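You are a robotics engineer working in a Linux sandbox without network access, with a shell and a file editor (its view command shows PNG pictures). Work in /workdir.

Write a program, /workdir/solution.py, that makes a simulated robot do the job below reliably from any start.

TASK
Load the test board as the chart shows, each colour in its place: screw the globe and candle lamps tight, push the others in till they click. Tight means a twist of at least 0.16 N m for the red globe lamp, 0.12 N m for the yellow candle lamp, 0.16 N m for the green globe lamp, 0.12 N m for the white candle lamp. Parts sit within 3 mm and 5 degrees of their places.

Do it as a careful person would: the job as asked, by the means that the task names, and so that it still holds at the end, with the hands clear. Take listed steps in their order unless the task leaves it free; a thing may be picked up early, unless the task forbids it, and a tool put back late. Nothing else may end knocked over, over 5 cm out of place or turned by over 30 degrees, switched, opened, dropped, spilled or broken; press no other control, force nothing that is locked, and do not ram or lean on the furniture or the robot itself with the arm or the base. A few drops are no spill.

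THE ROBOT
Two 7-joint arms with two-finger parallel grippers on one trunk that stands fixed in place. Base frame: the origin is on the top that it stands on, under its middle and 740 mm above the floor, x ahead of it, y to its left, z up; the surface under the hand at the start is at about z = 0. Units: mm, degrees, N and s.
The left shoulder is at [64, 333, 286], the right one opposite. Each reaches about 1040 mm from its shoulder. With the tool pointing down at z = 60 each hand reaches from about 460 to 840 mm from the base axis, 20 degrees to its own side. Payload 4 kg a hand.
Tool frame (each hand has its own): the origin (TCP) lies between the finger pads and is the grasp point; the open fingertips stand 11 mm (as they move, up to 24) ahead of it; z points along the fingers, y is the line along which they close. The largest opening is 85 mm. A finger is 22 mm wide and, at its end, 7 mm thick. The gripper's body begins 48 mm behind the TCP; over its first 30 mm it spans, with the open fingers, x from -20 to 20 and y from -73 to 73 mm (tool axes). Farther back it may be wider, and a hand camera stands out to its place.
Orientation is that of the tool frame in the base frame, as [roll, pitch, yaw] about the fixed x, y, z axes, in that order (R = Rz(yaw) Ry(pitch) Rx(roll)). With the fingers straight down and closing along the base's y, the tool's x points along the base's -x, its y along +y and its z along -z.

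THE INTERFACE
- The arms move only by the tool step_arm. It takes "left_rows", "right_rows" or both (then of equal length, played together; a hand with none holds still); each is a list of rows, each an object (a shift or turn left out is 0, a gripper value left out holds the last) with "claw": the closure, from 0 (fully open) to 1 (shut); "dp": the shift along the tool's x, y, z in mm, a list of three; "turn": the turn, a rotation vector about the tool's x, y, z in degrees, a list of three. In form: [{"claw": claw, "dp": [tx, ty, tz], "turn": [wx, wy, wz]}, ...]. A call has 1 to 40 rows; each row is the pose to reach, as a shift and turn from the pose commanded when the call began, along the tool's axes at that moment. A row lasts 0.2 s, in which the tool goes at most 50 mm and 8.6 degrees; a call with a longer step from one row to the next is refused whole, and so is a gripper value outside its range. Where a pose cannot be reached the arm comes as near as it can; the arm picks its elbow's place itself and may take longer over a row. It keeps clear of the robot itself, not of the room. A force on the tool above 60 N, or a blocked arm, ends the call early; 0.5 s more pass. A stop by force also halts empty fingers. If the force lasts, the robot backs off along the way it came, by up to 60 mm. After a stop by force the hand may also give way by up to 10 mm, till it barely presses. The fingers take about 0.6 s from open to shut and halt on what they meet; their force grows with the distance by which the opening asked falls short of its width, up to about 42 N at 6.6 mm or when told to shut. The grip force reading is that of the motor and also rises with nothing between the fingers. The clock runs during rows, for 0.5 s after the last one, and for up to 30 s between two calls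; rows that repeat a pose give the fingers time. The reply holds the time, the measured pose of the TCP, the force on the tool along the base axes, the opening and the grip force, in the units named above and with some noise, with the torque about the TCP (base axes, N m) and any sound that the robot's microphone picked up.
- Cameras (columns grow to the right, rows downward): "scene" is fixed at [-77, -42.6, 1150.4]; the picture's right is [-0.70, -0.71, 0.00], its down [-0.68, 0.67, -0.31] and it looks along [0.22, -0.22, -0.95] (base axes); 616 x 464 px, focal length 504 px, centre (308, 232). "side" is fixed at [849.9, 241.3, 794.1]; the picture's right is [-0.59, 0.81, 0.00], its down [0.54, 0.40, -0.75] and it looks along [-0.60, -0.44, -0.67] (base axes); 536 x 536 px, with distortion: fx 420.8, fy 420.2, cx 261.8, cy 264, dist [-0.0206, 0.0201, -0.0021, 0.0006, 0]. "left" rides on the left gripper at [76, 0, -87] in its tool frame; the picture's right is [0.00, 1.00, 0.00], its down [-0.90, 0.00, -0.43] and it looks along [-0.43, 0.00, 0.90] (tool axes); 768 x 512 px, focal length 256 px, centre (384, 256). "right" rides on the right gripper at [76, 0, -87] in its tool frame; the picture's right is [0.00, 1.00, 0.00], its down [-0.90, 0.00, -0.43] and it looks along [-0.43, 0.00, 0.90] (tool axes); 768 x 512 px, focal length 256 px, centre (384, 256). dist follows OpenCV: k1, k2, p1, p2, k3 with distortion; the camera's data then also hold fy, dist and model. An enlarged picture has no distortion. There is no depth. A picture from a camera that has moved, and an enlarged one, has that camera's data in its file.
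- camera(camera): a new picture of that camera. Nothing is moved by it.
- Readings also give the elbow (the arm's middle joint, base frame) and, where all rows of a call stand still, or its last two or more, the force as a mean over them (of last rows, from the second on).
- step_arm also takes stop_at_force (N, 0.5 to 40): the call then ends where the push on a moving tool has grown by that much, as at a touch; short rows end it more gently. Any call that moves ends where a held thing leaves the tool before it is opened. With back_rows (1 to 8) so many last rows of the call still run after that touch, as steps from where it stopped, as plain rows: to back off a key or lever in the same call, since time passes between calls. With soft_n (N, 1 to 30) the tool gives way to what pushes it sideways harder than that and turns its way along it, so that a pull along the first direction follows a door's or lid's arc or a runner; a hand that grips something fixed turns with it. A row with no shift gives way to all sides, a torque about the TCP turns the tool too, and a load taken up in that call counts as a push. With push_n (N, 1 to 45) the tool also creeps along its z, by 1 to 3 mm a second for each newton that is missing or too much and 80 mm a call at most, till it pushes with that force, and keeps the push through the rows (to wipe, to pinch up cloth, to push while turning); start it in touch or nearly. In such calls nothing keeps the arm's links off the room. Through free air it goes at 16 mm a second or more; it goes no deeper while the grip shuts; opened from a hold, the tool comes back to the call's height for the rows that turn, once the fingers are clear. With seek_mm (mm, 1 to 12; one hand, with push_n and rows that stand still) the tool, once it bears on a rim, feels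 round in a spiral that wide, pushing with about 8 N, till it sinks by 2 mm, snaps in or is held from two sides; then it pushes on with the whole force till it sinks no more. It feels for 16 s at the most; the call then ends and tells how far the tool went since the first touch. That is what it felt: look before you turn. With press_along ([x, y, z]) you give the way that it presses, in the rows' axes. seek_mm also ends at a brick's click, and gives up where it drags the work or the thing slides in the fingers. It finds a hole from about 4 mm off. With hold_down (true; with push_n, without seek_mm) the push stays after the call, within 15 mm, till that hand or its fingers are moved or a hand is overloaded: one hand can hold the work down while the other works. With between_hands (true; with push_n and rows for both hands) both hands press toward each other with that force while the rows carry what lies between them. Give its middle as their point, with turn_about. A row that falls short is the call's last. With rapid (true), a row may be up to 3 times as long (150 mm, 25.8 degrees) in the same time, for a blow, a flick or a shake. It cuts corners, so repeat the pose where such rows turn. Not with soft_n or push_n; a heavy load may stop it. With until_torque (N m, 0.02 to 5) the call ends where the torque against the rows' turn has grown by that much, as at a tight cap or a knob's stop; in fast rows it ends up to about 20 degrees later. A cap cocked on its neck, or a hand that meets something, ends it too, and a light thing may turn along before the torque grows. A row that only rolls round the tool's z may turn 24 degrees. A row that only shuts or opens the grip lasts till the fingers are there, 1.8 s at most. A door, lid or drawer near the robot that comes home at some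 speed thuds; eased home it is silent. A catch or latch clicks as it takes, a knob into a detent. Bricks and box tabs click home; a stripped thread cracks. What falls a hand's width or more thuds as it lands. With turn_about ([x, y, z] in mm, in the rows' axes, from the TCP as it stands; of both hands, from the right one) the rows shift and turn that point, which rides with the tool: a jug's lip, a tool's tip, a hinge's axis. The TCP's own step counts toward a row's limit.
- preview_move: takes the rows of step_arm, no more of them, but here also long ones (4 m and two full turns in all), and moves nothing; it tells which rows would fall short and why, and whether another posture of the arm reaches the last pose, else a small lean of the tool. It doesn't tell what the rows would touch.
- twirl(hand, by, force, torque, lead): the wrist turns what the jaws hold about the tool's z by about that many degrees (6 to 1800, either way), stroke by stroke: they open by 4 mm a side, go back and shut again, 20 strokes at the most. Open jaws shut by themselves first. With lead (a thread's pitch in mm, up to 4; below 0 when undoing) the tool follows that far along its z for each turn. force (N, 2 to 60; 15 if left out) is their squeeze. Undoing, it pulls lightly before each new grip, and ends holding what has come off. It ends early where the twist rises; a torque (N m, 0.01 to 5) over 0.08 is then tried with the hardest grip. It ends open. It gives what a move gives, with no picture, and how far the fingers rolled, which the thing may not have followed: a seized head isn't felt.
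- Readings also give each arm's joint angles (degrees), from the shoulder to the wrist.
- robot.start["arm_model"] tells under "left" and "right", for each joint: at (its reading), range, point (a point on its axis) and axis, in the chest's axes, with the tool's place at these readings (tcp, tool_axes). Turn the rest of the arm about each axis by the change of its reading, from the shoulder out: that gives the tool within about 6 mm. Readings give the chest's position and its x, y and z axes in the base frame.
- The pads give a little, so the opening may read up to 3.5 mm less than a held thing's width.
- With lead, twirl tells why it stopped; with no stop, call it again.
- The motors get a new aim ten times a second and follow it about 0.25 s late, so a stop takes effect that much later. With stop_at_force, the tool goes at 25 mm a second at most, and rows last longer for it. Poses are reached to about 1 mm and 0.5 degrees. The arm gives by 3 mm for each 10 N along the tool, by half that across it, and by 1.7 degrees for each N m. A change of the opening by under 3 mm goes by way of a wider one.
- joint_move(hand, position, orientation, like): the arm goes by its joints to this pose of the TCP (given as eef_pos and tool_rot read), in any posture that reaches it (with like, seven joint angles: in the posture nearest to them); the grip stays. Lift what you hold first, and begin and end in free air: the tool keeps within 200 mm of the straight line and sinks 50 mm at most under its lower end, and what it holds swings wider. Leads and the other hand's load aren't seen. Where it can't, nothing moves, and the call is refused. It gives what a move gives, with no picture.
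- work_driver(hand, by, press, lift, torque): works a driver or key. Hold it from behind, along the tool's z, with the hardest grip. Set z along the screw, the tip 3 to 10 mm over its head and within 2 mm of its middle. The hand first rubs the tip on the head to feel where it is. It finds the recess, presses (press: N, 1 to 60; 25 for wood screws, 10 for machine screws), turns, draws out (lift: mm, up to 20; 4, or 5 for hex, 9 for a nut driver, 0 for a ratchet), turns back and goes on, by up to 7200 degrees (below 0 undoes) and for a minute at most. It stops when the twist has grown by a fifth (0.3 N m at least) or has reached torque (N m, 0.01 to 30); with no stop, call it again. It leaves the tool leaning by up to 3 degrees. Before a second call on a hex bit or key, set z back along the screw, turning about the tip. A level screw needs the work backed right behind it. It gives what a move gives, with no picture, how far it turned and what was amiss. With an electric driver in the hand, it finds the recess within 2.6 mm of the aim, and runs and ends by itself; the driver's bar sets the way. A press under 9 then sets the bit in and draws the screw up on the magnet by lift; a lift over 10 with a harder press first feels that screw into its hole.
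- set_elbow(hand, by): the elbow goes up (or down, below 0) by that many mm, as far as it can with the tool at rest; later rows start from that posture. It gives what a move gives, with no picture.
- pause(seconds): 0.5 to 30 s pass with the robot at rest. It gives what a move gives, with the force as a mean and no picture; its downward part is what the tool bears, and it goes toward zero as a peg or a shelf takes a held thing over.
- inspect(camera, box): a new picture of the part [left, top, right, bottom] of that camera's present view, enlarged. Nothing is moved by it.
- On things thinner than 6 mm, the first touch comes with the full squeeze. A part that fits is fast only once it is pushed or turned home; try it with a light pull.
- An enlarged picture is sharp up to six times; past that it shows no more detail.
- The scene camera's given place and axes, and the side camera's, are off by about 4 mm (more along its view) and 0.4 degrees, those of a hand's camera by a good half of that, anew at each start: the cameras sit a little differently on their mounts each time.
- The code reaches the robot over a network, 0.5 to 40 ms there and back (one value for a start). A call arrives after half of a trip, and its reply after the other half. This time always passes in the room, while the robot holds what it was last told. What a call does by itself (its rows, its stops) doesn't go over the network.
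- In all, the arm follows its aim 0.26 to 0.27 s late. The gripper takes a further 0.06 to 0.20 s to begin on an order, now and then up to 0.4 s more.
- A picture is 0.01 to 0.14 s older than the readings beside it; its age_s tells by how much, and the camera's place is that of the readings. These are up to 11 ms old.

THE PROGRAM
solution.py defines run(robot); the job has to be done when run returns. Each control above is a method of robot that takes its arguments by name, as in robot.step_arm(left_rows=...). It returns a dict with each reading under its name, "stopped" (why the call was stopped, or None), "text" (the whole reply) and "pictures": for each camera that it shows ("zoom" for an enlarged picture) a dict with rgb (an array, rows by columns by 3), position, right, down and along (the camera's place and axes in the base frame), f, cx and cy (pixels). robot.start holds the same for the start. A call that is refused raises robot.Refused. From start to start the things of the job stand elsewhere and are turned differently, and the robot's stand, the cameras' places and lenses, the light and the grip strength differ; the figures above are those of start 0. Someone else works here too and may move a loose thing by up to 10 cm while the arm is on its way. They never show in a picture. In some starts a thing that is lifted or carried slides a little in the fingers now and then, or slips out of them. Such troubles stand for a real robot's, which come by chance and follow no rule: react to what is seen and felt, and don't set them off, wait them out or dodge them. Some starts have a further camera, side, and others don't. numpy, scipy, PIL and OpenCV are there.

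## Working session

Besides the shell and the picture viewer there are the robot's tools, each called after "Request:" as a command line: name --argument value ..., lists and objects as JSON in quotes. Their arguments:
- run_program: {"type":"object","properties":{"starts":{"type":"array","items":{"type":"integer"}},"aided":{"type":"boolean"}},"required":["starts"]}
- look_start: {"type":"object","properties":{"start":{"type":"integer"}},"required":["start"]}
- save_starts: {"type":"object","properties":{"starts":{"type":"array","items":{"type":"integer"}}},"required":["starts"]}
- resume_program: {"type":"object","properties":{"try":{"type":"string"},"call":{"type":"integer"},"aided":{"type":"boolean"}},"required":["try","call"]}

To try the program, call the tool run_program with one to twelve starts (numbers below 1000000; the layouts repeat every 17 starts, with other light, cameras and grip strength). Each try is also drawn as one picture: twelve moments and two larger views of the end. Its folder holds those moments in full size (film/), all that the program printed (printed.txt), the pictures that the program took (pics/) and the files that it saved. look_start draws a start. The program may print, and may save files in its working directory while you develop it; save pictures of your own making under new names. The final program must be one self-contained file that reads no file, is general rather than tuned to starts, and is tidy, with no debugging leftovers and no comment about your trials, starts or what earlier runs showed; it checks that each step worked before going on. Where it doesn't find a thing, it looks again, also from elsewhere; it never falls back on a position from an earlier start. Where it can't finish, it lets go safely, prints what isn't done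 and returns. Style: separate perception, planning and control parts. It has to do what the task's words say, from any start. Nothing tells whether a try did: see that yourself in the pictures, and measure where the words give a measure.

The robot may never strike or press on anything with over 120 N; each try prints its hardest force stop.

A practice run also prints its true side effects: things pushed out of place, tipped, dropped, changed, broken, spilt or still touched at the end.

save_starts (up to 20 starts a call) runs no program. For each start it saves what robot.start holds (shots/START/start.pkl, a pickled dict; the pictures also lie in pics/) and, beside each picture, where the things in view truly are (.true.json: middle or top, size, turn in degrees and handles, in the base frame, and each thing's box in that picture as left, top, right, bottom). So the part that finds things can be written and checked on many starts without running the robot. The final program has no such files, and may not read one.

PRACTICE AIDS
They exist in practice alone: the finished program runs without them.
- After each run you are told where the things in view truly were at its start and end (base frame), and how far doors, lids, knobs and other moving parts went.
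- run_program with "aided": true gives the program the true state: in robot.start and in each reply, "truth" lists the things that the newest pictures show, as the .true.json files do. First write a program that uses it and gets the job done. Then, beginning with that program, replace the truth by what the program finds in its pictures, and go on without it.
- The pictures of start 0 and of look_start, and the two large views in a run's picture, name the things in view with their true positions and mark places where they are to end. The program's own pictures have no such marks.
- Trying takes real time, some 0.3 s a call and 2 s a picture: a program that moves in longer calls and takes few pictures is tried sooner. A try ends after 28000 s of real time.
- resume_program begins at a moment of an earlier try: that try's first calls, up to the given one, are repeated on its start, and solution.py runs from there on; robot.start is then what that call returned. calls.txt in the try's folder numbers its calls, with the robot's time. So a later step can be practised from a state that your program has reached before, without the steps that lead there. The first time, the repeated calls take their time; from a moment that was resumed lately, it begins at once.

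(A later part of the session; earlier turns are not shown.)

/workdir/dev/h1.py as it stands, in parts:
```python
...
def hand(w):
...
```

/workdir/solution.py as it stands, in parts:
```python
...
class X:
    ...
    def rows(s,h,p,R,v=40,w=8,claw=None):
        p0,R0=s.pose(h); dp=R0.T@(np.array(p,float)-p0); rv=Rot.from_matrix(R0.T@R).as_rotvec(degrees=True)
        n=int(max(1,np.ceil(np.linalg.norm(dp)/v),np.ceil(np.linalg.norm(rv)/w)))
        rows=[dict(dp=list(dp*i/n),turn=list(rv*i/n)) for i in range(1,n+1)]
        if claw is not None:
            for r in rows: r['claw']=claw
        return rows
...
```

View /workdir/v/a.png

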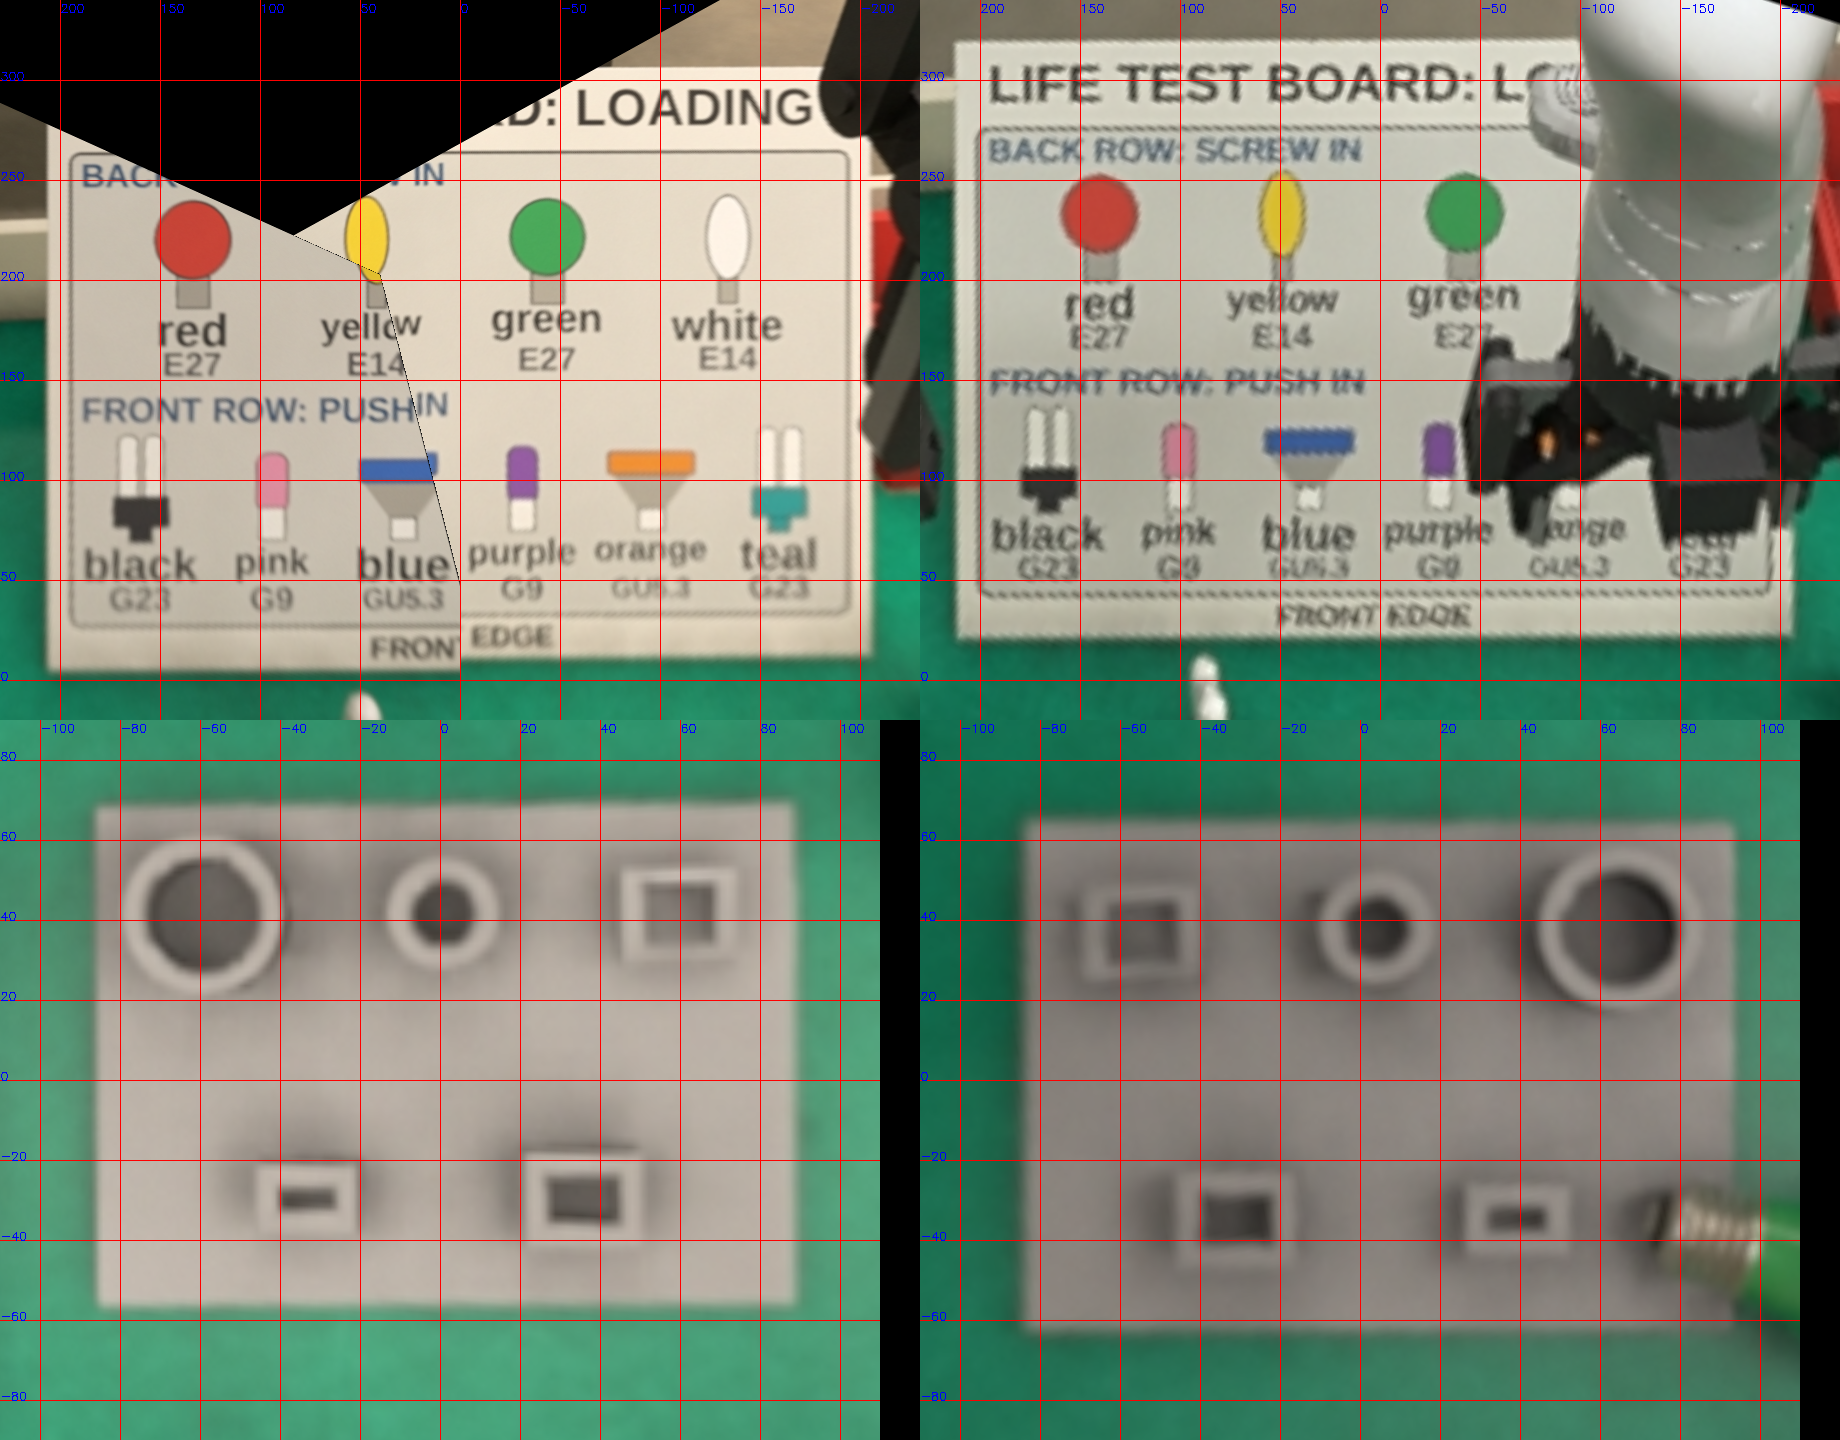

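```bash
mkdir -p /workdir/src && cd /workdir
cat > src/00_base.py <<'E'
"""Loads a lamp test board as its chart shows, with two arms and their hand cameras.

Parts of this file: geometry and the shapes of things, perception, planning, control, the job.
Lengths are in mm, angles in degrees, and a pose is a 4 x 4 matrix in the robot's base frame.
"""
import functools
import itertools
from dataclasses import dataclass, field

import cv2
import numpy as np
from scipy import ndimage
from scipy.optimize import least_squares
from scipy.spatial.transform import Rotation

# ======================================================================================
# Geometry
# ======================================================================================

X_AXIS, Y_AXIS, UP = np.eye(3)
SIDES = ("left", "right")


def norm(v):
    return np.linalg.norm(v, axis=-1)


def unit(v):
    return v / np.maximum(norm(v), 1e-9)[..., None]


def wrap(angle, period=360.0):
    return (angle + period / 2) % period - period / 2


def heading(v):
    return np.degrees(np.arctan2(v[..., 1], v[..., 0]))


def angle_between(a, b):
    return np.degrees(np.arccos(np.clip((unit(a) * unit(b)).sum(-1), -1, 1)))


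def pose(position=(0, 0, 0), axes=np.eye(3)):
    result = np.eye(4)
    result[:3, :3], result[:3, 3] = axes, position
    return result


def turn(vector, about=(0, 0, 0)):
    """The turn by a rotation vector about a point."""
    axes = cv2.Rodrigues(np.radians(np.asarray(vector, float)))[0]
    return pose(about - axes @ about, axes)


def turn_vector(T):
    return Rotation.from_matrix(T[:3, :3]).as_rotvec(degrees=True)


def swing(a, b):
    """Rotation vector of the smallest turn that takes direction a to b."""
    axis = np.cross(a, b)
    return unit(axis if norm(axis) > 1e-9 else np.cross(a, (0.3, 0.5, 0.8))) * angle_between(a, b)


def flat_pose(x, y, yaw=0.0, z=0.0):
    return pose((x, y, z)) @ turn(UP * yaw)


def raised(T, height):
    return pose(UP * height) @ T


def inverse(T):
    return pose(-T[:3, 3] @ T[:3, :3], T[:3, :3].T)


def place(T, points):
    """Points given in the frame T (or in each of a stack of frames), in the outer frame."""
    points = np.asarray(points, float)
    shift = T[..., :3, 3]
    return points @ np.swapaxes(T[..., :3, :3], -1, -2) + (shift if points.ndim == 1 else shift[..., None, :])


def grid(*axes):
    return np.stack(np.meshgrid(*axes, indexing="ij"), -1).reshape(-1, len(axes)).astype(float)


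def spaced(low, high, step):
    return np.linspace(low, high, int(np.ceil((high - low) / step)) + 1)


@dataclass
class Solid:
    """A box or a cylinder along its z, grown all round by a radius."""
    pose: np.ndarray
    half: tuple
    radius: float = 0.0
    round: bool = False

    def moved(self, T):
        return Solid(T @ self.pose, self.half, self.radius, self.round)

    def distance(self, points):
        local = np.abs((points - self.pose[:3, 3]) @ self.pose[:3, :3])
        if self.round:
            beyond = np.stack([norm(local[..., :2]) - self.half[0], local[..., 2] - self.half[2]], -1)
        else:
            beyond = local - self.half
        return norm(np.maximum(beyond, 0)) + np.minimum(beyond.max(-1), 0) - self.radius

    def corners(self):
        """Points whose convex hull is the solid, or a little more."""
        if self.round or self.radius:
            around = np.radians(np.arange(0, 360, 22.5))
            r, h = self.half[0] + self.radius, self.half[2] + 0.7 * self.radius
            return place(self.pose, [(r * np.cos(a), r * np.sin(a), z) for a in around for z in (-h, h)])
        return place(self.pose, grid(*[(-h, h) for h in self.half]))


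def box(x, y, z):
    """The box between two bounds on each axis."""
    bounds = np.array([x, y, z], float)
    return Solid(pose(bounds.mean(1)), tuple(np.ptp(bounds, axis=1) / 2))


def cylinder(radius, z, x=0.0, y=0.0):
    return Solid(pose((x, y, np.mean(z))), (radius, radius, np.ptp(z) / 2), round=True)


def rod(a, b, radius):
    along = np.subtract(b, a)
    return Solid(pose(np.add(a, b) / 2) @ turn(swing(UP, along)), (0, 0, norm(along) / 2), radius)


class Obstacles:
    """A set of solids that tells how far points are from them."""

    def __init__(self, solids):
        self.solids = list(solids)
        centres = np.array([s.pose[:3, 3] for s in self.solids]).reshape(-1, 3)
        reach = np.array([np.abs(s.pose[:3, :3]) @ s.half + s.radius for s in self.solids]).reshape(-1, 3)
        self.low, self.high = centres - reach, centres + reach

    def distance(self, points, limit=30.0):
        """The distance of each point from the nearest solid, up to a limit."""
        flat = points.reshape(-1, 3)
        result = np.full(len(flat), float(limit))
        x, y, z = np.ascontiguousarray(flat.T)
        near = (self.low - limit < flat.max(0)).all(1) & (self.high + limit > flat.min(0)).all(1)
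        for i in np.flatnonzero(near):
            low, high = self.low[i] - limit, self.high[i] + limit
            close = np.flatnonzero((z < high[2]) & (y > low[1]) & (y < high[1]) & (x > low[0]) & (x < high[0]))
            if len(close):
                result[close] = np.minimum(result[close], self.solids[i].distance(flat[close]))
        return result.reshape(points.shape[:-1])

    def hides(self, eye, points):
        """Whether a solid lies between the eye and each of the points."""
        shares = np.linspace(0, 1, 60)[1:-1, None] ** 1.5
        return (self.distance(points[..., None, :] + shares * (eye - points)[..., None, :], 1.0) < 0).any(-1)


E
cat > src/10_shapes.py <<'E'
# ======================================================================================
# The shapes of the lamps, of the things around them and of the robot's hands
# ======================================================================================

@dataclass
class Piece:
    """A convex piece of a lamp. Its finish is a colour's name, or "own" for the lamp's colour."""
    finish: str
    corners: np.ndarray
    solids: list


def lathed(finish, profile, x=0.0):
    """A round piece, given by (height, radius) pairs."""
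    around = np.radians(np.arange(0, 360, 10))
    corners = np.array([(x + r * np.cos(a), r * np.sin(a), z) for z, r in profile for a in around])
    heights, radii = np.transpose(profile)
    cuts = spaced(heights[0], heights[-1], 9.0 if np.ptp(radii) > 5 else 100.0)
    solids = [cylinder(np.interp(np.linspace(a, b, 5), heights, radii).max(), (a, b), x)
              for a, b in zip(cuts, cuts[1:])]
    return Piece(finish, corners, solids)


def block(finish, length, width, heights, x=0.0):
    solid = box((x - length / 2, x + length / 2), (-width / 2, width / 2), heights)
    return Piece(finish, solid.corners(), [solid])


@dataclass
class Kind:
    """A type of lamp. Its frame starts at the tip of its base: z runs to its top, x along its plug."""
    name: str
    colours: tuple
    pieces: list
    holds: tuple            # (direction of the jaws from x, width) where flats set it, else (None, width)
    band: tuple             # the heights between which the jaws can bear on it
    grip_height: float      # the height on which they close best
    resting_tilt: float     # the tilt of its axis when it lies on a flat surface
    socket_top: float
    socket_half: tuple      # outer half sizes of the socket, across and along the board
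    lead: float = 0.0       # of its thread; 0 for a lamp that is pushed in
    tight: float = 0.0      # the least twist that counts as tight, N m

    @functools.cached_property
    def corners(self):
        return np.vstack([piece.corners for piece in self.pieces])

    @functools.cached_property
    def length(self):
        return self.corners[:, 2].max()

    @functools.cached_property
    def solids(self):
        return [solid for piece in self.pieces for solid in piece.solids]

    @functools.cached_property
    def skin(self):
        """Points on its surface, for collision checks."""
        points = grid(*[spaced(a, b, 3.0) for a, b in zip(self.corners.min(0), self.corners.max(0))])
        points = points[np.abs(Obstacles(self.solids).distance(points, 3.0) + 0.5) < 1.0]
        return points[np.unique(np.floor(points / 6.0), axis=0, return_index=True)[1]]


GLOBE = Kind(
    "globe", ("red", "green"),
    [lathed("metal", [(0, 4.5), (1.5, 5.5), (4, 9), (7, 12), (8.5, 13), (26, 13)]),
     lathed("own", [(26, 13), (32, 13.7)]),
     lathed("own", [(32, 13.7), (40, 15.5)]),
     lathed("own", [(40, 15.5), (47, 19)]),
     lathed("own", [(47, 19), (55, 22.7), (59.5, 24.1), (64, 24.5), (70, 23.7), (75, 21.5), (80, 18),
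                    (85, 11.5), (87.3, 5.5), (88, 0.1)])],
    holds=((None, 48.5),), band=(61, 66), grip_height=63.5, resting_tilt=78,
    socket_top=50.0, socket_half=(21, 21), lead=3.6, tight=0.16)
CANDLE = Kind(
    "candle", ("yellow", "white"),
    [lathed("metal", [(0, 3), (3, 4.3), (6, 6.3), (8, 6.9), (23, 6.9)]),
     lathed("own", [(23, 8.2), (29, 10.3)]),
     lathed("own", [(29, 10.3), (37, 15), (44, 17), (50, 17.5), (58, 17), (66, 15), (75, 11.7), (84, 8),
                    (92, 3.3), (94, 1)])],
    holds=((None, 34.5),), band=(47, 55), grip_height=51, resting_tilt=96,
    socket_top=49.0, socket_half=(15, 15), lead=2.8, tight=0.12)
TUBE = Kind(
    "tube", ("black", "teal"),
    [block("own", 15.6, 12.3, (0, 16)), block("own", 32.4, 18, (16, 37))]
    + [lathed("white", [(37, 6.2), (95, 6.2), (98, 5.4), (100.2, 3.1), (101, 0.1)], x) for x in (-7.3, 7.3)],
    holds=((90, 12.4), (270, 12.4), (0, 27), (180, 27)), band=(42, 95), grip_height=80, resting_tilt=93,
    socket_top=43.5, socket_half=(12, 19))
CAPSULE = Kind(
    "capsule", ("pink", "purple"),
    [block("white", 13, 5, (0, 12.5)), lathed("white", [(12.5, 8.4), (24, 8.4)]),
     lathed("own", [(24, 8), (50, 8), (53.5, 7.3), (56.2, 5.2), (57.6, 2.6), (58, 0.1)])],
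    holds=((None, 16.8),), band=(27, 51), grip_height=42, resting_tilt=90,
    socket_top=40.6, socket_half=(9, 13))
SPOT = Kind(
    "spot", ("blue", "orange"),
    [block("metal", 1.6, 1.6, (0, 7), x) for x in (-2.65, 2.65)]
    + [block("white", 16, 10, (7, 18)), lathed("metal", [(18, 9), (26, 16.5), (34, 21.5), (39.5, 24)]),
       lathed("own", [(39.5, 25), (47, 25)])],
    holds=tuple((a, 48.3) for a in range(15, 360, 30)), band=(41, 46), grip_height=43.5, resting_tilt=57,
    socket_top=43.0, socket_half=(11, 14))
KINDS = (SPOT, CAPSULE, CANDLE, GLOBE, TUBE)

# The board's frame: x from its front row to its back row, y to the left along the rows.
BOARD_HALF, BOARD_TOP = (80.0, 187.5), 22.0
SEAT_HEIGHT = 28.0      # of the tip of a lamp that is home
SOCKETS = ([(kind, -38.0, 150.0 - 60 * i) for i, kind in enumerate((TUBE, CAPSULE, SPOT, CAPSULE, SPOT, TUBE))]
           + [(kind, 38.0, 126.0 - 84 * i) for i, kind in enumerate((GLOBE, CANDLE, GLOBE, CANDLE))])
BOARD_SOLIDS = [box((-BOARD_HALF[0], BOARD_HALF[0]), (-BOARD_HALF[1], BOARD_HALF[1]), (0, BOARD_TOP))]
SOCKET_SOLIDS = [cylinder(k.socket_half[0], (BOARD_TOP, k.socket_top), x, y) if k.lead else
                 box((x - k.socket_half[0], x + k.socket_half[0]), (y - k.socket_half[1], y + k.socket_half[1]),
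                     (BOARD_TOP, k.socket_top)) for k, x, y in SOCKETS]

# The chart is an A3 sheet on a slanted stand. On the sheet x runs up the slope and y to the left.
SHEET = pose((-97, 0, 0)) @ turn(Y_AXIS * -60)
SHEET_X, SHEET_Y = (8.0, 305.0), (-210.0, 210.0)
CHART_SOLIDS = [box((-2, 308), SHEET_Y, (-90, 1)).moved(SHEET)]
CHART_CELLS = ([({TUBE: 86.0, CAPSULE: 102.0, SPOT: 107.0}[kind], y * 1.067) for kind, _, y in SOCKETS[:6]]
               + [(221.0, y * 1.067) for _, _, y in SOCKETS[6:]])      # the drawing for each socket

CARRIER_HALF, CARRIER_TOP = (66.0, 92.0), 6.0
CARRIER_HOLDERS = ((37, -60, 20), (37, 0, 14), (37, 60, 20), (-34, -35, 14), (-34, 35, 14))
CARRIER_SOLIDS = ([box((-66, 66), (-92, 92), (0, CARRIER_TOP))]
                  + [box((x - r, x + r), (y - r, y + r), (0, 25)) for x, y, r in CARRIER_HOLDERS])
CRATE_HALF, CRATE_TOP = (85.0, 130.0), 90.0
CRATE_SOLIDS = [box((-85, 85), (-130, 130), (0, CRATE_TOP))]

# The trunk's post stands at the origin. The bench has a low back board, and walls may stand beside it.
POST_SOLIDS = [cylinder(51, (0, 38)), box((-46, 46), (-32, 32), (30, 58)), cylinder(30, (50, 90)),
               box((-115, 67), (-31, 31), (83, 104)), rod((-3, 0, 100), (-180, 0, 500), 24)]
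BENCH_X, BENCH_HALF_WIDTH = (-100.0, 725.0), 650.0

PAD_HALF_WIDTH, PAD_LENGTH, FULL_OPENING = 11.0, 37.5, 85.0
HAND_CAMERA = pose((76, 0, -87), np.array([(0, 1, 0), (-0.9026, 0, -0.4304), (-0.4304, 0, 0.9026)]).T)


def fingertip(opening):
    """How far the fingertips stand ahead of the TCP."""
    return np.sqrt(57.0 ** 2 - (opening / 2 - 4.5) ** 2) - 32.3


def hand_parts(opening):
    """The hand as prisms in the tool frame: (x bounds, outline in y and z). The two pads come first."""
    t, h = fingertip(opening), opening / 2
    finger = [(11.0, [(h, t), (h + 7, t), (h + 7, t - PAD_LENGTH), (h, t - PAD_LENGTH)]),
              (8.0, [(h + 7, t - 5), (h + 13, t - 8), (h + 14, t - 38), (h + 7, t - 38)]),
              (19.5, [(h + 1, t - 39), (h + 13, t - 39), (19, -88), (7, -88)]),
              (14.0, [(h + 7, t - 38), (h + 20, t - 40), (h + 32, t - 52), (68 + h / 8, -68 - h / 5),
                      (64, -100), (30, -100)])]
    parts = [((-x, x), np.multiply(outline, (side, 1))) for x, outline in finger for side in (1, -1)]
    for x, y, z in (((-20, 20), 36, (-50, -80)), ((-39, 39), 39, (-75, -140)), ((-62, -39), 20, (-80, -125))):
        parts.append((x, np.array([(-y, z[0]), (y, z[0]), (y, z[1]), (-y, z[1])], float)))
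    return parts


@functools.lru_cache(maxsize=None)
def hand_points(opening):
    """Points on the surface of the hand, its camera and the wrist, for collision checks."""
    mounts = [((58, 96), 18, (-76, -116)), ((39, 60), 12, (-100, -135)), ((35, 80), 47, (-138, -180))]
    mounts = [(x, np.array([(-y, z[0]), (y, z[0]), (y, z[1]), (-y, z[1])], float)) for x, y, z in mounts]
    points = []
    for i, (x, outline) in enumerate(hand_parts(opening) + mounts):
        step = 6.0 if i < 4 else 13.0
        rim = np.vstack([np.linspace(a, b, int(norm(b - a) / step) + 1, endpoint=False)
                         for a, b in zip(outline, np.roll(outline, -1, 0))])
        face = [p for p in grid(*[spaced(a, b, step) for a, b in zip(outline.min(0), outline.max(0))])
                if cv2.pointPolygonTest(outline.astype(np.float32), tuple(p), True) > 3]
        points += [(a, *p) for a in spaced(*x, step + 2) for p in rim] + [(a, *p) for a in x for p in face]
    around = np.radians(np.arange(0, 360, 24))
    points += [(45 * np.cos(a), 45 * np.sin(a), -z) for a in around for z in range(140, 270, 20)]
    return np.array(points)


E
cat > src/20_arm.py <<'E'
class ArmModel:
    """The kinematics of one arm. It predicts the postures that the arm takes along a path."""

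    def __init__(self, start, side):
        model = start["arm_model"][side]
        chest = pose(start["chest position"], np.transpose(start["chest axes"]))
        self.zero, self.limits = np.array(model["at"]), np.array(model["range"])
        self.points = place(chest, model["point"])
        self.axes = unit(np.array(model["axis"]) @ chest[:3, :3].T)
        self.tool = chest @ pose(model["tcp"], np.transpose(model["tool_axes"]))
        self.foot = self.points[0] * (1, 1, 0)
        self.shoulder = self.foot + UP * self.points[1, 2]
        self.upper, self.fore, self.last = norm(np.diff([*self.points[1::2], self.tool[:3, 3]], axis=0))
        self.column = cylinder(48, (0, self.shoulder[2]), *self.foot[:2])

    def forward(self, joints):
        """The tool's pose, and a point on each joint's axis with its direction."""
        turns = Rotation.from_rotvec(self.axes * np.radians(joints - self.zero)[:, None]).as_matrix()
        points, axes, R, shift = np.empty((7, 3)), np.empty((7, 3)), np.eye(3), np.zeros(3)
        for i in range(7):
            points[i], axes[i] = R @ self.points[i] + shift, R @ self.axes[i]
            R = R @ turns[i]
            shift = points[i] - R @ self.points[i]
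        return pose(shift, R) @ self.tool, points, axes

    def follow(self, joints, path):
        """Joint angles at the end of a path and (shoulder, elbow, wrist) along it, or None if it fails."""
        joints, bones = np.array(joints, float), []
        low, high = self.limits.T + np.array([[2.0], [-2.0]])
        low, high = np.minimum(low, joints), np.maximum(high, joints)
        tool, points, axes = self.forward(joints)
        for goal in path:
            before = joints
            for attempt in range(5):
                error = np.r_[(goal[:3, 3] - tool[:3, 3]) / 1000,
                              cv2.Rodrigues(goal[:3, :3] @ tool[:3, :3].T)[0].ravel()]
                if norm(error[:3]) < 0.001 and norm(error[3:]) < 0.005:
                    break
                free = np.ones(7)
                free[[0, 2, 4]] = ((joints > low) & (joints < high))[[0, 2, 4]] | (attempt == 0)
                J = np.r_[np.cross(axes, tool[:3, 3] - points).T / 1000, axes.T] * free
                step = np.degrees(J.T @ np.linalg.solve(J @ J.T + 1e-6 * np.eye(6), error))
                joints = joints + step
                joints[[0, 2, 4]] = np.clip(joints, low, high)[[0, 2, 4]]
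                tool, points, axes = self.forward(joints)
            else:
                return None
            if (joints < low).any() or (joints > high).any() or np.abs(joints - before).max() > 45:
                return None
            bones.append(points[1::2])
        return joints, np.array(bones)

    def strain(self, tools):
        """How near tool poses take the arm to its limits with the elbow up: 0 is easy, from 1 on it fails."""
        along = tools[..., :3, 2]
        reach = tools[..., :3, 3] - self.last * along - self.shoulder
        length, line = norm(reach), unit(reach)
        part = (self.upper ** 2 - self.fore ** 2 + length ** 2) / (2 * length)
        height = np.sqrt(np.maximum(self.upper ** 2 - part ** 2, 0))
        elbow = line * part[..., None] + unit(UP - line * line[..., 2:]) * height[..., None]
        bend = angle_between(reach - elbow, along)
        return np.max([(290 - length) / 38, (length - 670) / 55, (bend - 95) / 20, (22 - bend) / 30,
                       (np.abs(self.roll(tools)) - 110) / 62, 0 * length], axis=0)

    def roll(self, tools):
        """The tool's roll from the easiest one, in which its camera faces away from the arm's foot."""
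        along, camera = tools[..., :3, 2], tools[..., :3, 0]
        level = camera - (along - UP) * (camera[..., 2] / (along[..., 2] - 1))[..., None]
        return wrap(heading(tools[..., :3, 3] - self.last * along - self.foot) - heading(level))

    def upright(self, position, roll=0.0):
        """The tool pose at a position with the fingers straight down."""
        return pose(position) @ turn(UP * (heading(position - self.foot) - roll)) @ turn(X_AXIS * 180)

    def elbow_drop(self, joints):
        """How far the elbow is swung from its highest place, in degrees."""
        shoulder, elbow, wrist = self.forward(joints)[1][1::2]
        line = unit(wrist - shoulder)
        return angle_between(np.cross(line, elbow - shoulder), np.cross(line, UP))

    def solids(self, joints):
        """The arm above its column, with the hand."""
        tool, points, _ = self.forward(joints)
        chain = [*points[1::2], place(tool, (0, 0, -95))]
        return ([rod(a, b, r) for a, b, r in zip(chain, chain[1:], (58, 52, 46))]
                + [box((-22, 22), (-75, 75), (-100, 24)).moved(tool), box((0, 96), (-47, 47), (-180, -76)).moved(tool)])


E
cat > dev/build.sh <<'E'
#!/bin/bash
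# usage: dev/build.sh [dev tail files]
cd /workdir; cat src/*.py "$@" > solution.py; cat src/*.py > dev/sol.py; python -c "import ast;ast.parse(open('/workdir/solution.py').read())"; wc -l solution.py
E
chmod +x dev/build.sh; cat src/*.py > dev/sol.py; cd dev; python - <<'E'
from sol import *
import pickle,time
d=pickle.load(open('../shots/0/start.pkl','rb'))
m=ArmModel(d,'left'); print(m.upper,m.fore,m.last,m.foot,m.shoulder)
q=np.array(d['left_joint angles']); T=m.forward(q)[0]; print(T.round(2),m.roll(T),m.strain(T),m.elbow_drop(q))
print(m.roll(m.upright(np.array([300,100,100.]),40)))
t=time.time(); r=m.follow(q,[T@turn(UP*-a) for a in range(8,200,8)]); print(time.time()-t,r[0])
print(len(hand_points(50)),[(k.name,len(k.skin),len(k.solids)) for k in KINDS])
E
```

```text
Traceback (most recent call last):
  File "<stdin>", line 1, in <module>
  File "/workdir/dev/sol.py", line 280, in <module>
    CHART_CELLS = ([({TUBE: 86.0, CAPSULE: 102.0, SPOT: 107.0}[kind], y * 1.067) for kind, _, y in SOCKETS[:6]]
                     ^^^^^^^^^^^^^^^^^^^^^^^^^^^^^^^^^^^^^^^^^
TypeError: unhashable type: 'Kind'
```

```bash
cd /workdir; sed -i 's/^@dataclass$/@dataclass(eq=False)/' src/00_base.py src/10_shapes.py
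git init -q . 2>/dev/null; mv src/20_arm.py src/41_arm.py
cat > src/15_world.py <<'E'
@dataclass(eq=False)
class Lamp:
    kind: Kind
    colour: str
    pose: np.ndarray = None     # None while its place is not known
    socket: int = None
    done: bool = False
    tries: int = 0

    def __str__(self):
        return f"{self.colour} {self.kind.name} lamp"


@dataclass(eq=False)
class World:
    """What is known about the things on the bench."""
    board: np.ndarray = None
    chart: np.ndarray = None
    crate: np.ndarray = None
    carriers: list = field(default_factory=list)
    lamps: list = field(default_factory=lambda: [Lamp(k, colour) for k in KINDS for colour in k.colours])

    def seat(self, lamp):
        """The pose of a lamp that is home in its socket."""
        _, x, y = SOCKETS[lamp.socket]
        return self.board @ flat_pose(x, y, 90, SEAT_HEIGHT)

    def solids(self, without=(), socket=None):
        """All solids on the bench, leaving out some lamps and the socket with a number."""
        sockets = [solid for i, solid in enumerate(SOCKET_SOLIDS) if i != socket]
        things = [(self.board, BOARD_SOLIDS + sockets), (self.chart, CHART_SOLIDS), (self.crate, CRATE_SOLIDS)]
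        things += [(carrier, CARRIER_SOLIDS) for carrier in self.carriers]
        things += [(lamp.pose, lamp.kind.solids) for lamp in self.lamps if lamp not in without]
        return POST_SOLIDS + [solid.moved(T) for T, solids in things if T is not None for solid in solids]

    def surroundings(self):
        """The bench itself, the space beyond its left end, and space in which things not yet found may be."""
        solids = [box((-500, 1500), (-2000, 2000), (-100, 0)), box((BENCH_X[1], 800), (-2000, 2000), (0, 100))]
        if self.board is not None:
            solids.append(box((-500, 1500), self.board[1, 3] + BENCH_HALF_WIDTH + np.array([50, 500]), (0, 1500)))
        if self.chart is None:
            solids.append(box((440, 800), (-2000, 2000), (0, 270)))
        return solids


E
cat > src/40_head.py <<'E'
# ======================================================================================
# Planning
# ======================================================================================

ROW_SHIFT, ROW_TURN = 45.0, 8.0     # the most that the tool moves in one row
TRAVEL_MARGIN = 12.0                # kept from all things at full speed
SURVEY_HEIGHT = 340.0


E
cat > src/42_route.py <<'E'
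def sweep(a, b, extra_turns=0, pivot=None, shift=ROW_SHIFT, angle=ROW_TURN):
    """Tool poses from a (left out) to b: straight, or on an arc round a pivot."""
    lean = swing(a[:3, 2], b[:3, 2])
    twist = turn_vector(inverse(turn(lean) @ a) @ b)[2] + 360 * extra_turns
    if pivot is None:
        def position(s):
            return a[:3, 3] + s * (b[:3, 3] - a[:3, 3])
    else:
        p, q = a[:3, 3] - pivot, b[:3, 3] - pivot

        def position(s):
            radius, height, bearing = np.dot((1 - s, s), [(norm(v[:2]), v[2], heading(v)) for v in (p, q)])
            return pivot + place(turn(UP * bearing), (radius, 0, height))
    speed = 8 * norm(np.diff([position(s) for s in np.linspace(0, 1, 9)], axis=0)).max()
    count = int(np.ceil(max(speed / shift, np.hypot(norm(lean), twist) / angle, 1)))
    return [pose(position(s), (turn(lean * s) @ a @ turn(UP * twist * s))[:3, :3])
            for s in np.arange(1, count + 1) / count]


@dataclass(eq=False)
class ArmState:
    tool: np.ndarray
    joints: np.ndarray
    opening: float


class Router:
    """Finds paths that an arm can follow clear of the things, of the robot's post and of the other arm."""

    def __init__(self, world, models, side, other_joints, without=(), socket=None):
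        self.model = models[side]
        other = models[SIDES[side == "left"]]
        shared = world.solids(without, socket) + world.surroundings() + other.solids(other_joints) + [other.column]
        self.for_links = Obstacles(shared)
        self.for_hand = Obstacles(shared + [self.model.column])

    def clearance(self, tools, opening, load=None, limit=30.0):
        """The least distance from any obstacle of the hand, with the points of its load, at these poses."""
        points = hand_points(round(opening))
        if load is not None:
            points = np.vstack([points, load])
        return self.for_hand.distance(place(np.asarray(tools), points), limit).min()

    def follow(self, joints, path):
        """The joint angles at the end of a path, or None if the arm can't follow it with its links clear."""
        result = self.model.follow(joints, path)
        if result is None:
            return None
        joints, bones = result
        shares = np.linspace(0, 1, 9)[:, None, None, None]
        links = bones[:, :2] + shares * (bones[:, 1:] - bones[:, :2])
        return joints if self.for_links.distance(links, 75.0).min() > 70 else None

    def route(self, state, goal, load=None):
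        """A path that rises, crosses and comes down to a goal: (poses, joint angles at its end) or None."""
        start = state.tool
        lowest = max(start[2, 3], goal[2, 3])
        for height in [lowest] + [h for h in (180, 230, 280, SURVEY_HEIGHT, 400) if h > lowest + 15]:
            a, b = raised(start, height - start[2, 3]), raised(goal, height - goal[2, 3])
            margin = min(TRAVEL_MARGIN, self.clearance([start], state.opening, load) - 1) if height > 330 else TRAVEL_MARGIN
            if self.clearance([a, b], state.opening, load) < margin:
                continue
            for pivot, turns in itertools.product((None, self.model.foot), self.turn_choices(a, b)):
                crossing = sweep(a, b, turns, pivot)
                if self.model.strain(np.array(crossing)).max() > 1.6:
                    continue
                if self.clearance(sweep(a, b, turns, pivot, 20, 12), state.opening, load, 15.0) < margin:
                    continue
                rise = sweep(start, a) + [a] if height > start[2, 3] + 1 else []
                fall = [b] + sweep(b, goal) if height > goal[2, 3] + 1 else []
                joints = self.follow(state.joints, rise + crossing + fall)
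                if joints is not None:
                    return rise + crossing + fall, joints
        return None

    @staticmethod
    def turn_choices(a, b):
        """The short way round, then the long way round."""
        twist = turn_vector(inverse(turn(swing(a[:3, 2], b[:3, 2])) @ a) @ b)[2]
        return 0, -1 if twist > 0 else 1


E
cat > src/60_control.py <<'E'
# ======================================================================================
# Control
# ======================================================================================

class Setback(Exception):
    """A step did not work as planned."""


class Hand:
    """Moves one arm and keeps its newest readings."""

    def __init__(self, robot, side, readings):
        self.robot, self.side, self.readings = robot, side, readings
        self.reply = {}

    def call(self, name, **arguments):
        self.reply = getattr(self.robot, name)(**arguments)
        self.readings.update(self.reply)
        return self.reply

    def read(self, name):
        return np.array(self.readings[f"{self.side}_{name}"], float)

    @property
    def tool(self):
        return pose(self.read("eef_pos"), Rotation.from_euler("xyz", self.read("tool_rot"), degrees=True).as_matrix())

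    @property
    def opening(self):
        return float(np.clip(self.read("width"), 0, FULL_OPENING))

    @property
    def state(self):
        return ArmState(self.tool, self.read("joint angles"), self.opening)

    def rows(self, path, opening=None):
        back = inverse(self.tool)
        rows = [{"dp": (back @ T)[:3, 3].tolist(), "turn": turn_vector(back @ T).tolist()} for T in path]
        if opening is not None:
            rows[0]["claw"] = float(np.clip(1 - opening / FULL_OPENING, 0, 1))
        return rows

    def play(self, rows, **options):
        """Runs rows; returns why they were stopped, or None."""
        try:
            reply = self.call("step_arm", **{f"{self.side}_rows": rows}, **options)
        except self.robot.Refused as refusal:
            raise Setback(f"a move was refused ({refusal})") from refusal
        if any("out of reach" in key for key in reply):
            raise Setback("the arm fell short of a pose")
        return reply["stopped"]

    def can_follow(self, path):
        """Asks the robot whether its arm would reach all poses of a path."""
        picked = np.unique(np.linspace(0, len(path) - 1, 40).round().astype(int))
        try:
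            reply = self.robot.preview_move(**{f"{self.side}_rows": self.rows([path[i] for i in picked])})
        except self.robot.Refused:
            return True
        return "fall short" not in reply["text"]

    def travel(self, path, opening=None):
        """Follows a path through free air."""
        while path:
            turned = np.cumsum([norm(turn_vector(inverse(a) @ b)) for a, b in zip(path, path[1:39])] + [0])
            count = int((turned < 160).sum())
            stop = self.play(self.rows(sweep(self.tool, path[0], shift=49, angle=8.5) + path[1:count], opening))
            if stop:
                raise Setback(f"a move was stopped ({stop})")
            path, opening = path[count:], None

    def settle(self, goal, within=0.5, tries=4):
        """Corrects the tool's pose until it is close to a goal."""
        for _ in range(tries):
            error = inverse(self.tool) @ goal
            if norm(error[:3, 3]) < within and norm(turn_vector(error)) < within:
                return
            self.travel(sweep(self.tool, goal, shift=20))

    def feel_to(self, goal, force, step=4.0):
        """Moves slowly to a goal; returns whether a touch ended the move."""
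        shift = max(step, norm(goal[:3, 3] - self.tool[:3, 3]) / 39)
        return self.play(self.rows(sweep(self.tool, goal, shift=shift)), stop_at_force=force) is not None

    def set_opening(self, opening):
        self.play(self.rows([self.tool], opening))


E
cat > dev/tail_survey.py <<'E'
import pickle, time
def run(robot):
    readings=dict(robot.start); hands={s:Hand(robot,s,readings) for s in SIDES}; models={s:ArmModel(robot.start,s) for s in SIDES}
    world=World(); log=[]
    def pic(cam,tag,box=None):
        o=robot.camera(camera=cam) if box is None else robot.inspect(camera=cam,box=box)
        readings.update(o); log.append(dict(tag=tag,cam=cam,box=box,pic=list(o['pictures'].values())[0],state={k:v for k,v in readings.items() if k not in('pictures','arm_model')}))
    def go(s,T):
        h=hands[s]; t=time.process_time(); r=Router(world,models,s,hands[SIDES[s=='left']].read('joint angles')).route(h.state,T); t=time.process_time()-t
        if r is None: print('no route',s,T[:3,3].round()); return False
        ok=h.can_follow(r[0]); t0=readings['t']
        try: h.travel(r[0])
        except Setback as e: print(e)
        print(s,T[:3,3].round(),len(r[0]),ok,'dt',round(readings['t']-t0,1),'cpu',round(t,2),'qerr',np.abs(h.read('joint angles')-r[1]).max().round(),'perr',norm(h.tool[:3,3]-T[:3,3]).round(1),'drop',models[s].elbow_drop(h.read('joint angles')).round())
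        return True
    for s in SIDES:
        h=hands[s]; h.travel(sweep(h.tool,raised(h.tool,SURVEY_HEIGHT-h.tool[2,3])))
    for c in SIDES+('scene',): pic(c,'s0')
    th=readings['truth']+robot.start['truth']; cr=[t for t in th if 'crate' in t['name']]
    by=cr[0]['centre'][1]+460 if cr else np.mean([t['centre'][1] for t in th if 'carrier' in t['name']])
    by=round(by/50)*50; world.board=flat_pose(287,by)
    def clamp(s,p):
        m=models[s]; d=np.array(p,float)-m.foot; r=norm(d[:2]); d[:2]*=np.clip(r,270,630)/r; return m.foot+d
    for s,sg in (('right',-1),('left',1)):
        m=models[s]
        for i,(x,dy,z,roll) in enumerate([(330,480,340,90),(400,420,340,0),(260,300,340,-90),(300,130,340,0),(290,60,190,90),(290,130,190,-90),(300,500,340,-90)]):
            if go(s,m.upright(clamp(s,(x,by+sg*dy,z)),roll*sg)): pic(s,'s%d'%(i+1))
            if m.elbow_drop(hands[s].read('joint angles'))>35: hands[s].call('set_elbow',hand=s,by=300); print('elbow',m.elbow_drop(hands[s].read('joint angles')).round())
    pic('scene','end')
    pickle.dump(dict(log=log,arm_model=robot.start['arm_model'],start={k:v for k,v in robot.start.items() if k!='pictures'},by=by),open('log.pkl','wb'))
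    for rows in ([dict(dp=[20,0,0],turn=[0,0,15])],[dict(dp=[2,0,0],turn=[0,0,15])],[dict(dp=[0.5,0,0],turn=[0,0,15])],[dict(turn=[.5,0,15])]):
        try: robot.step_arm(left_rows=rows); print('ok',rows)
        except robot.Refused: print('refused',rows)
E
dev/build.sh dev/tail_survey.py; cd dev; python - <<'E'
from sol import *
import pickle,time
d=pickle.load(open('../shots/0/start.pkl','rb'))
m=ArmModel(d,'left'); print(m.upper,m.fore,m.last,m.foot,m.shoulder)
q=np.array(d['left_joint angles']); T=m.forward(q)[0]; print(T.round(2),m.roll(T),m.strain(T),m.elbow_drop(q))
print(m.roll(m.upright(np.array([300,100,100.]),40)))
t=time.time(); r=m.follow(q,[T@turn(UP*-a) for a in range(8,200,8)]); print(time.time()-t,r[0])
print(len(hand_points(50)),[(k.name,len(k.skin),len(k.solids)) for k in KINDS])
w=World(); w.board=flat_pose(287,-250); ms={s:ArmModel(d,s) for s in SIDES}
R=Router(w,ms,'left',np.array(d['right_joint angles'])); t=time.time(); r=R.route(ArmState(T,q,85),m.upright(np.array([330,230,340.]),90)); print(time.time()-t,len(r[0]),r[1])
E
```

```text
680 solution.py
420.85144647488136 314.357280812772 309.50006462034867 [ 60.2 330.1   0. ] [ 60.2 330.1 285.9]
[[ -1.    -0.     0.   372.08]
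 [ -0.     1.    -0.   -59.49]
 [ -0.    -0.    -1.   258.4 ]
 [  0.     0.     0.     1.  ]] 128.58847351262852 0.2998140889133633 1.554300614696299
40.0
0.029584169387817383 [ 79.74205015  33.24098755  49.18755955  79.84691633 -25.10935832
  78.06600715 -42.24963175]
1315 [('spot', 300, 7), ('capsule', 80, 6), ('candle', 272, 10), ('globe', 600, 11), ('tube', 272, 18)]
0.04520297050476074 12 [ 42.70637344  -3.74614856  21.11306692 103.87053191   1.37067755
  79.6189388   88.47014595]
```

```bash
cd /workdir; cat > dev/tail_quiet.py <<'E'
_out=open('dev.txt','w',buffering=1)
def print(*a,**k):
    _out.write(' '.join(str(x) for x in a)+'\n')
E
dev/build.sh dev/tail_quiet.py dev/tail_survey.py
```

```text
683 solution.py
```

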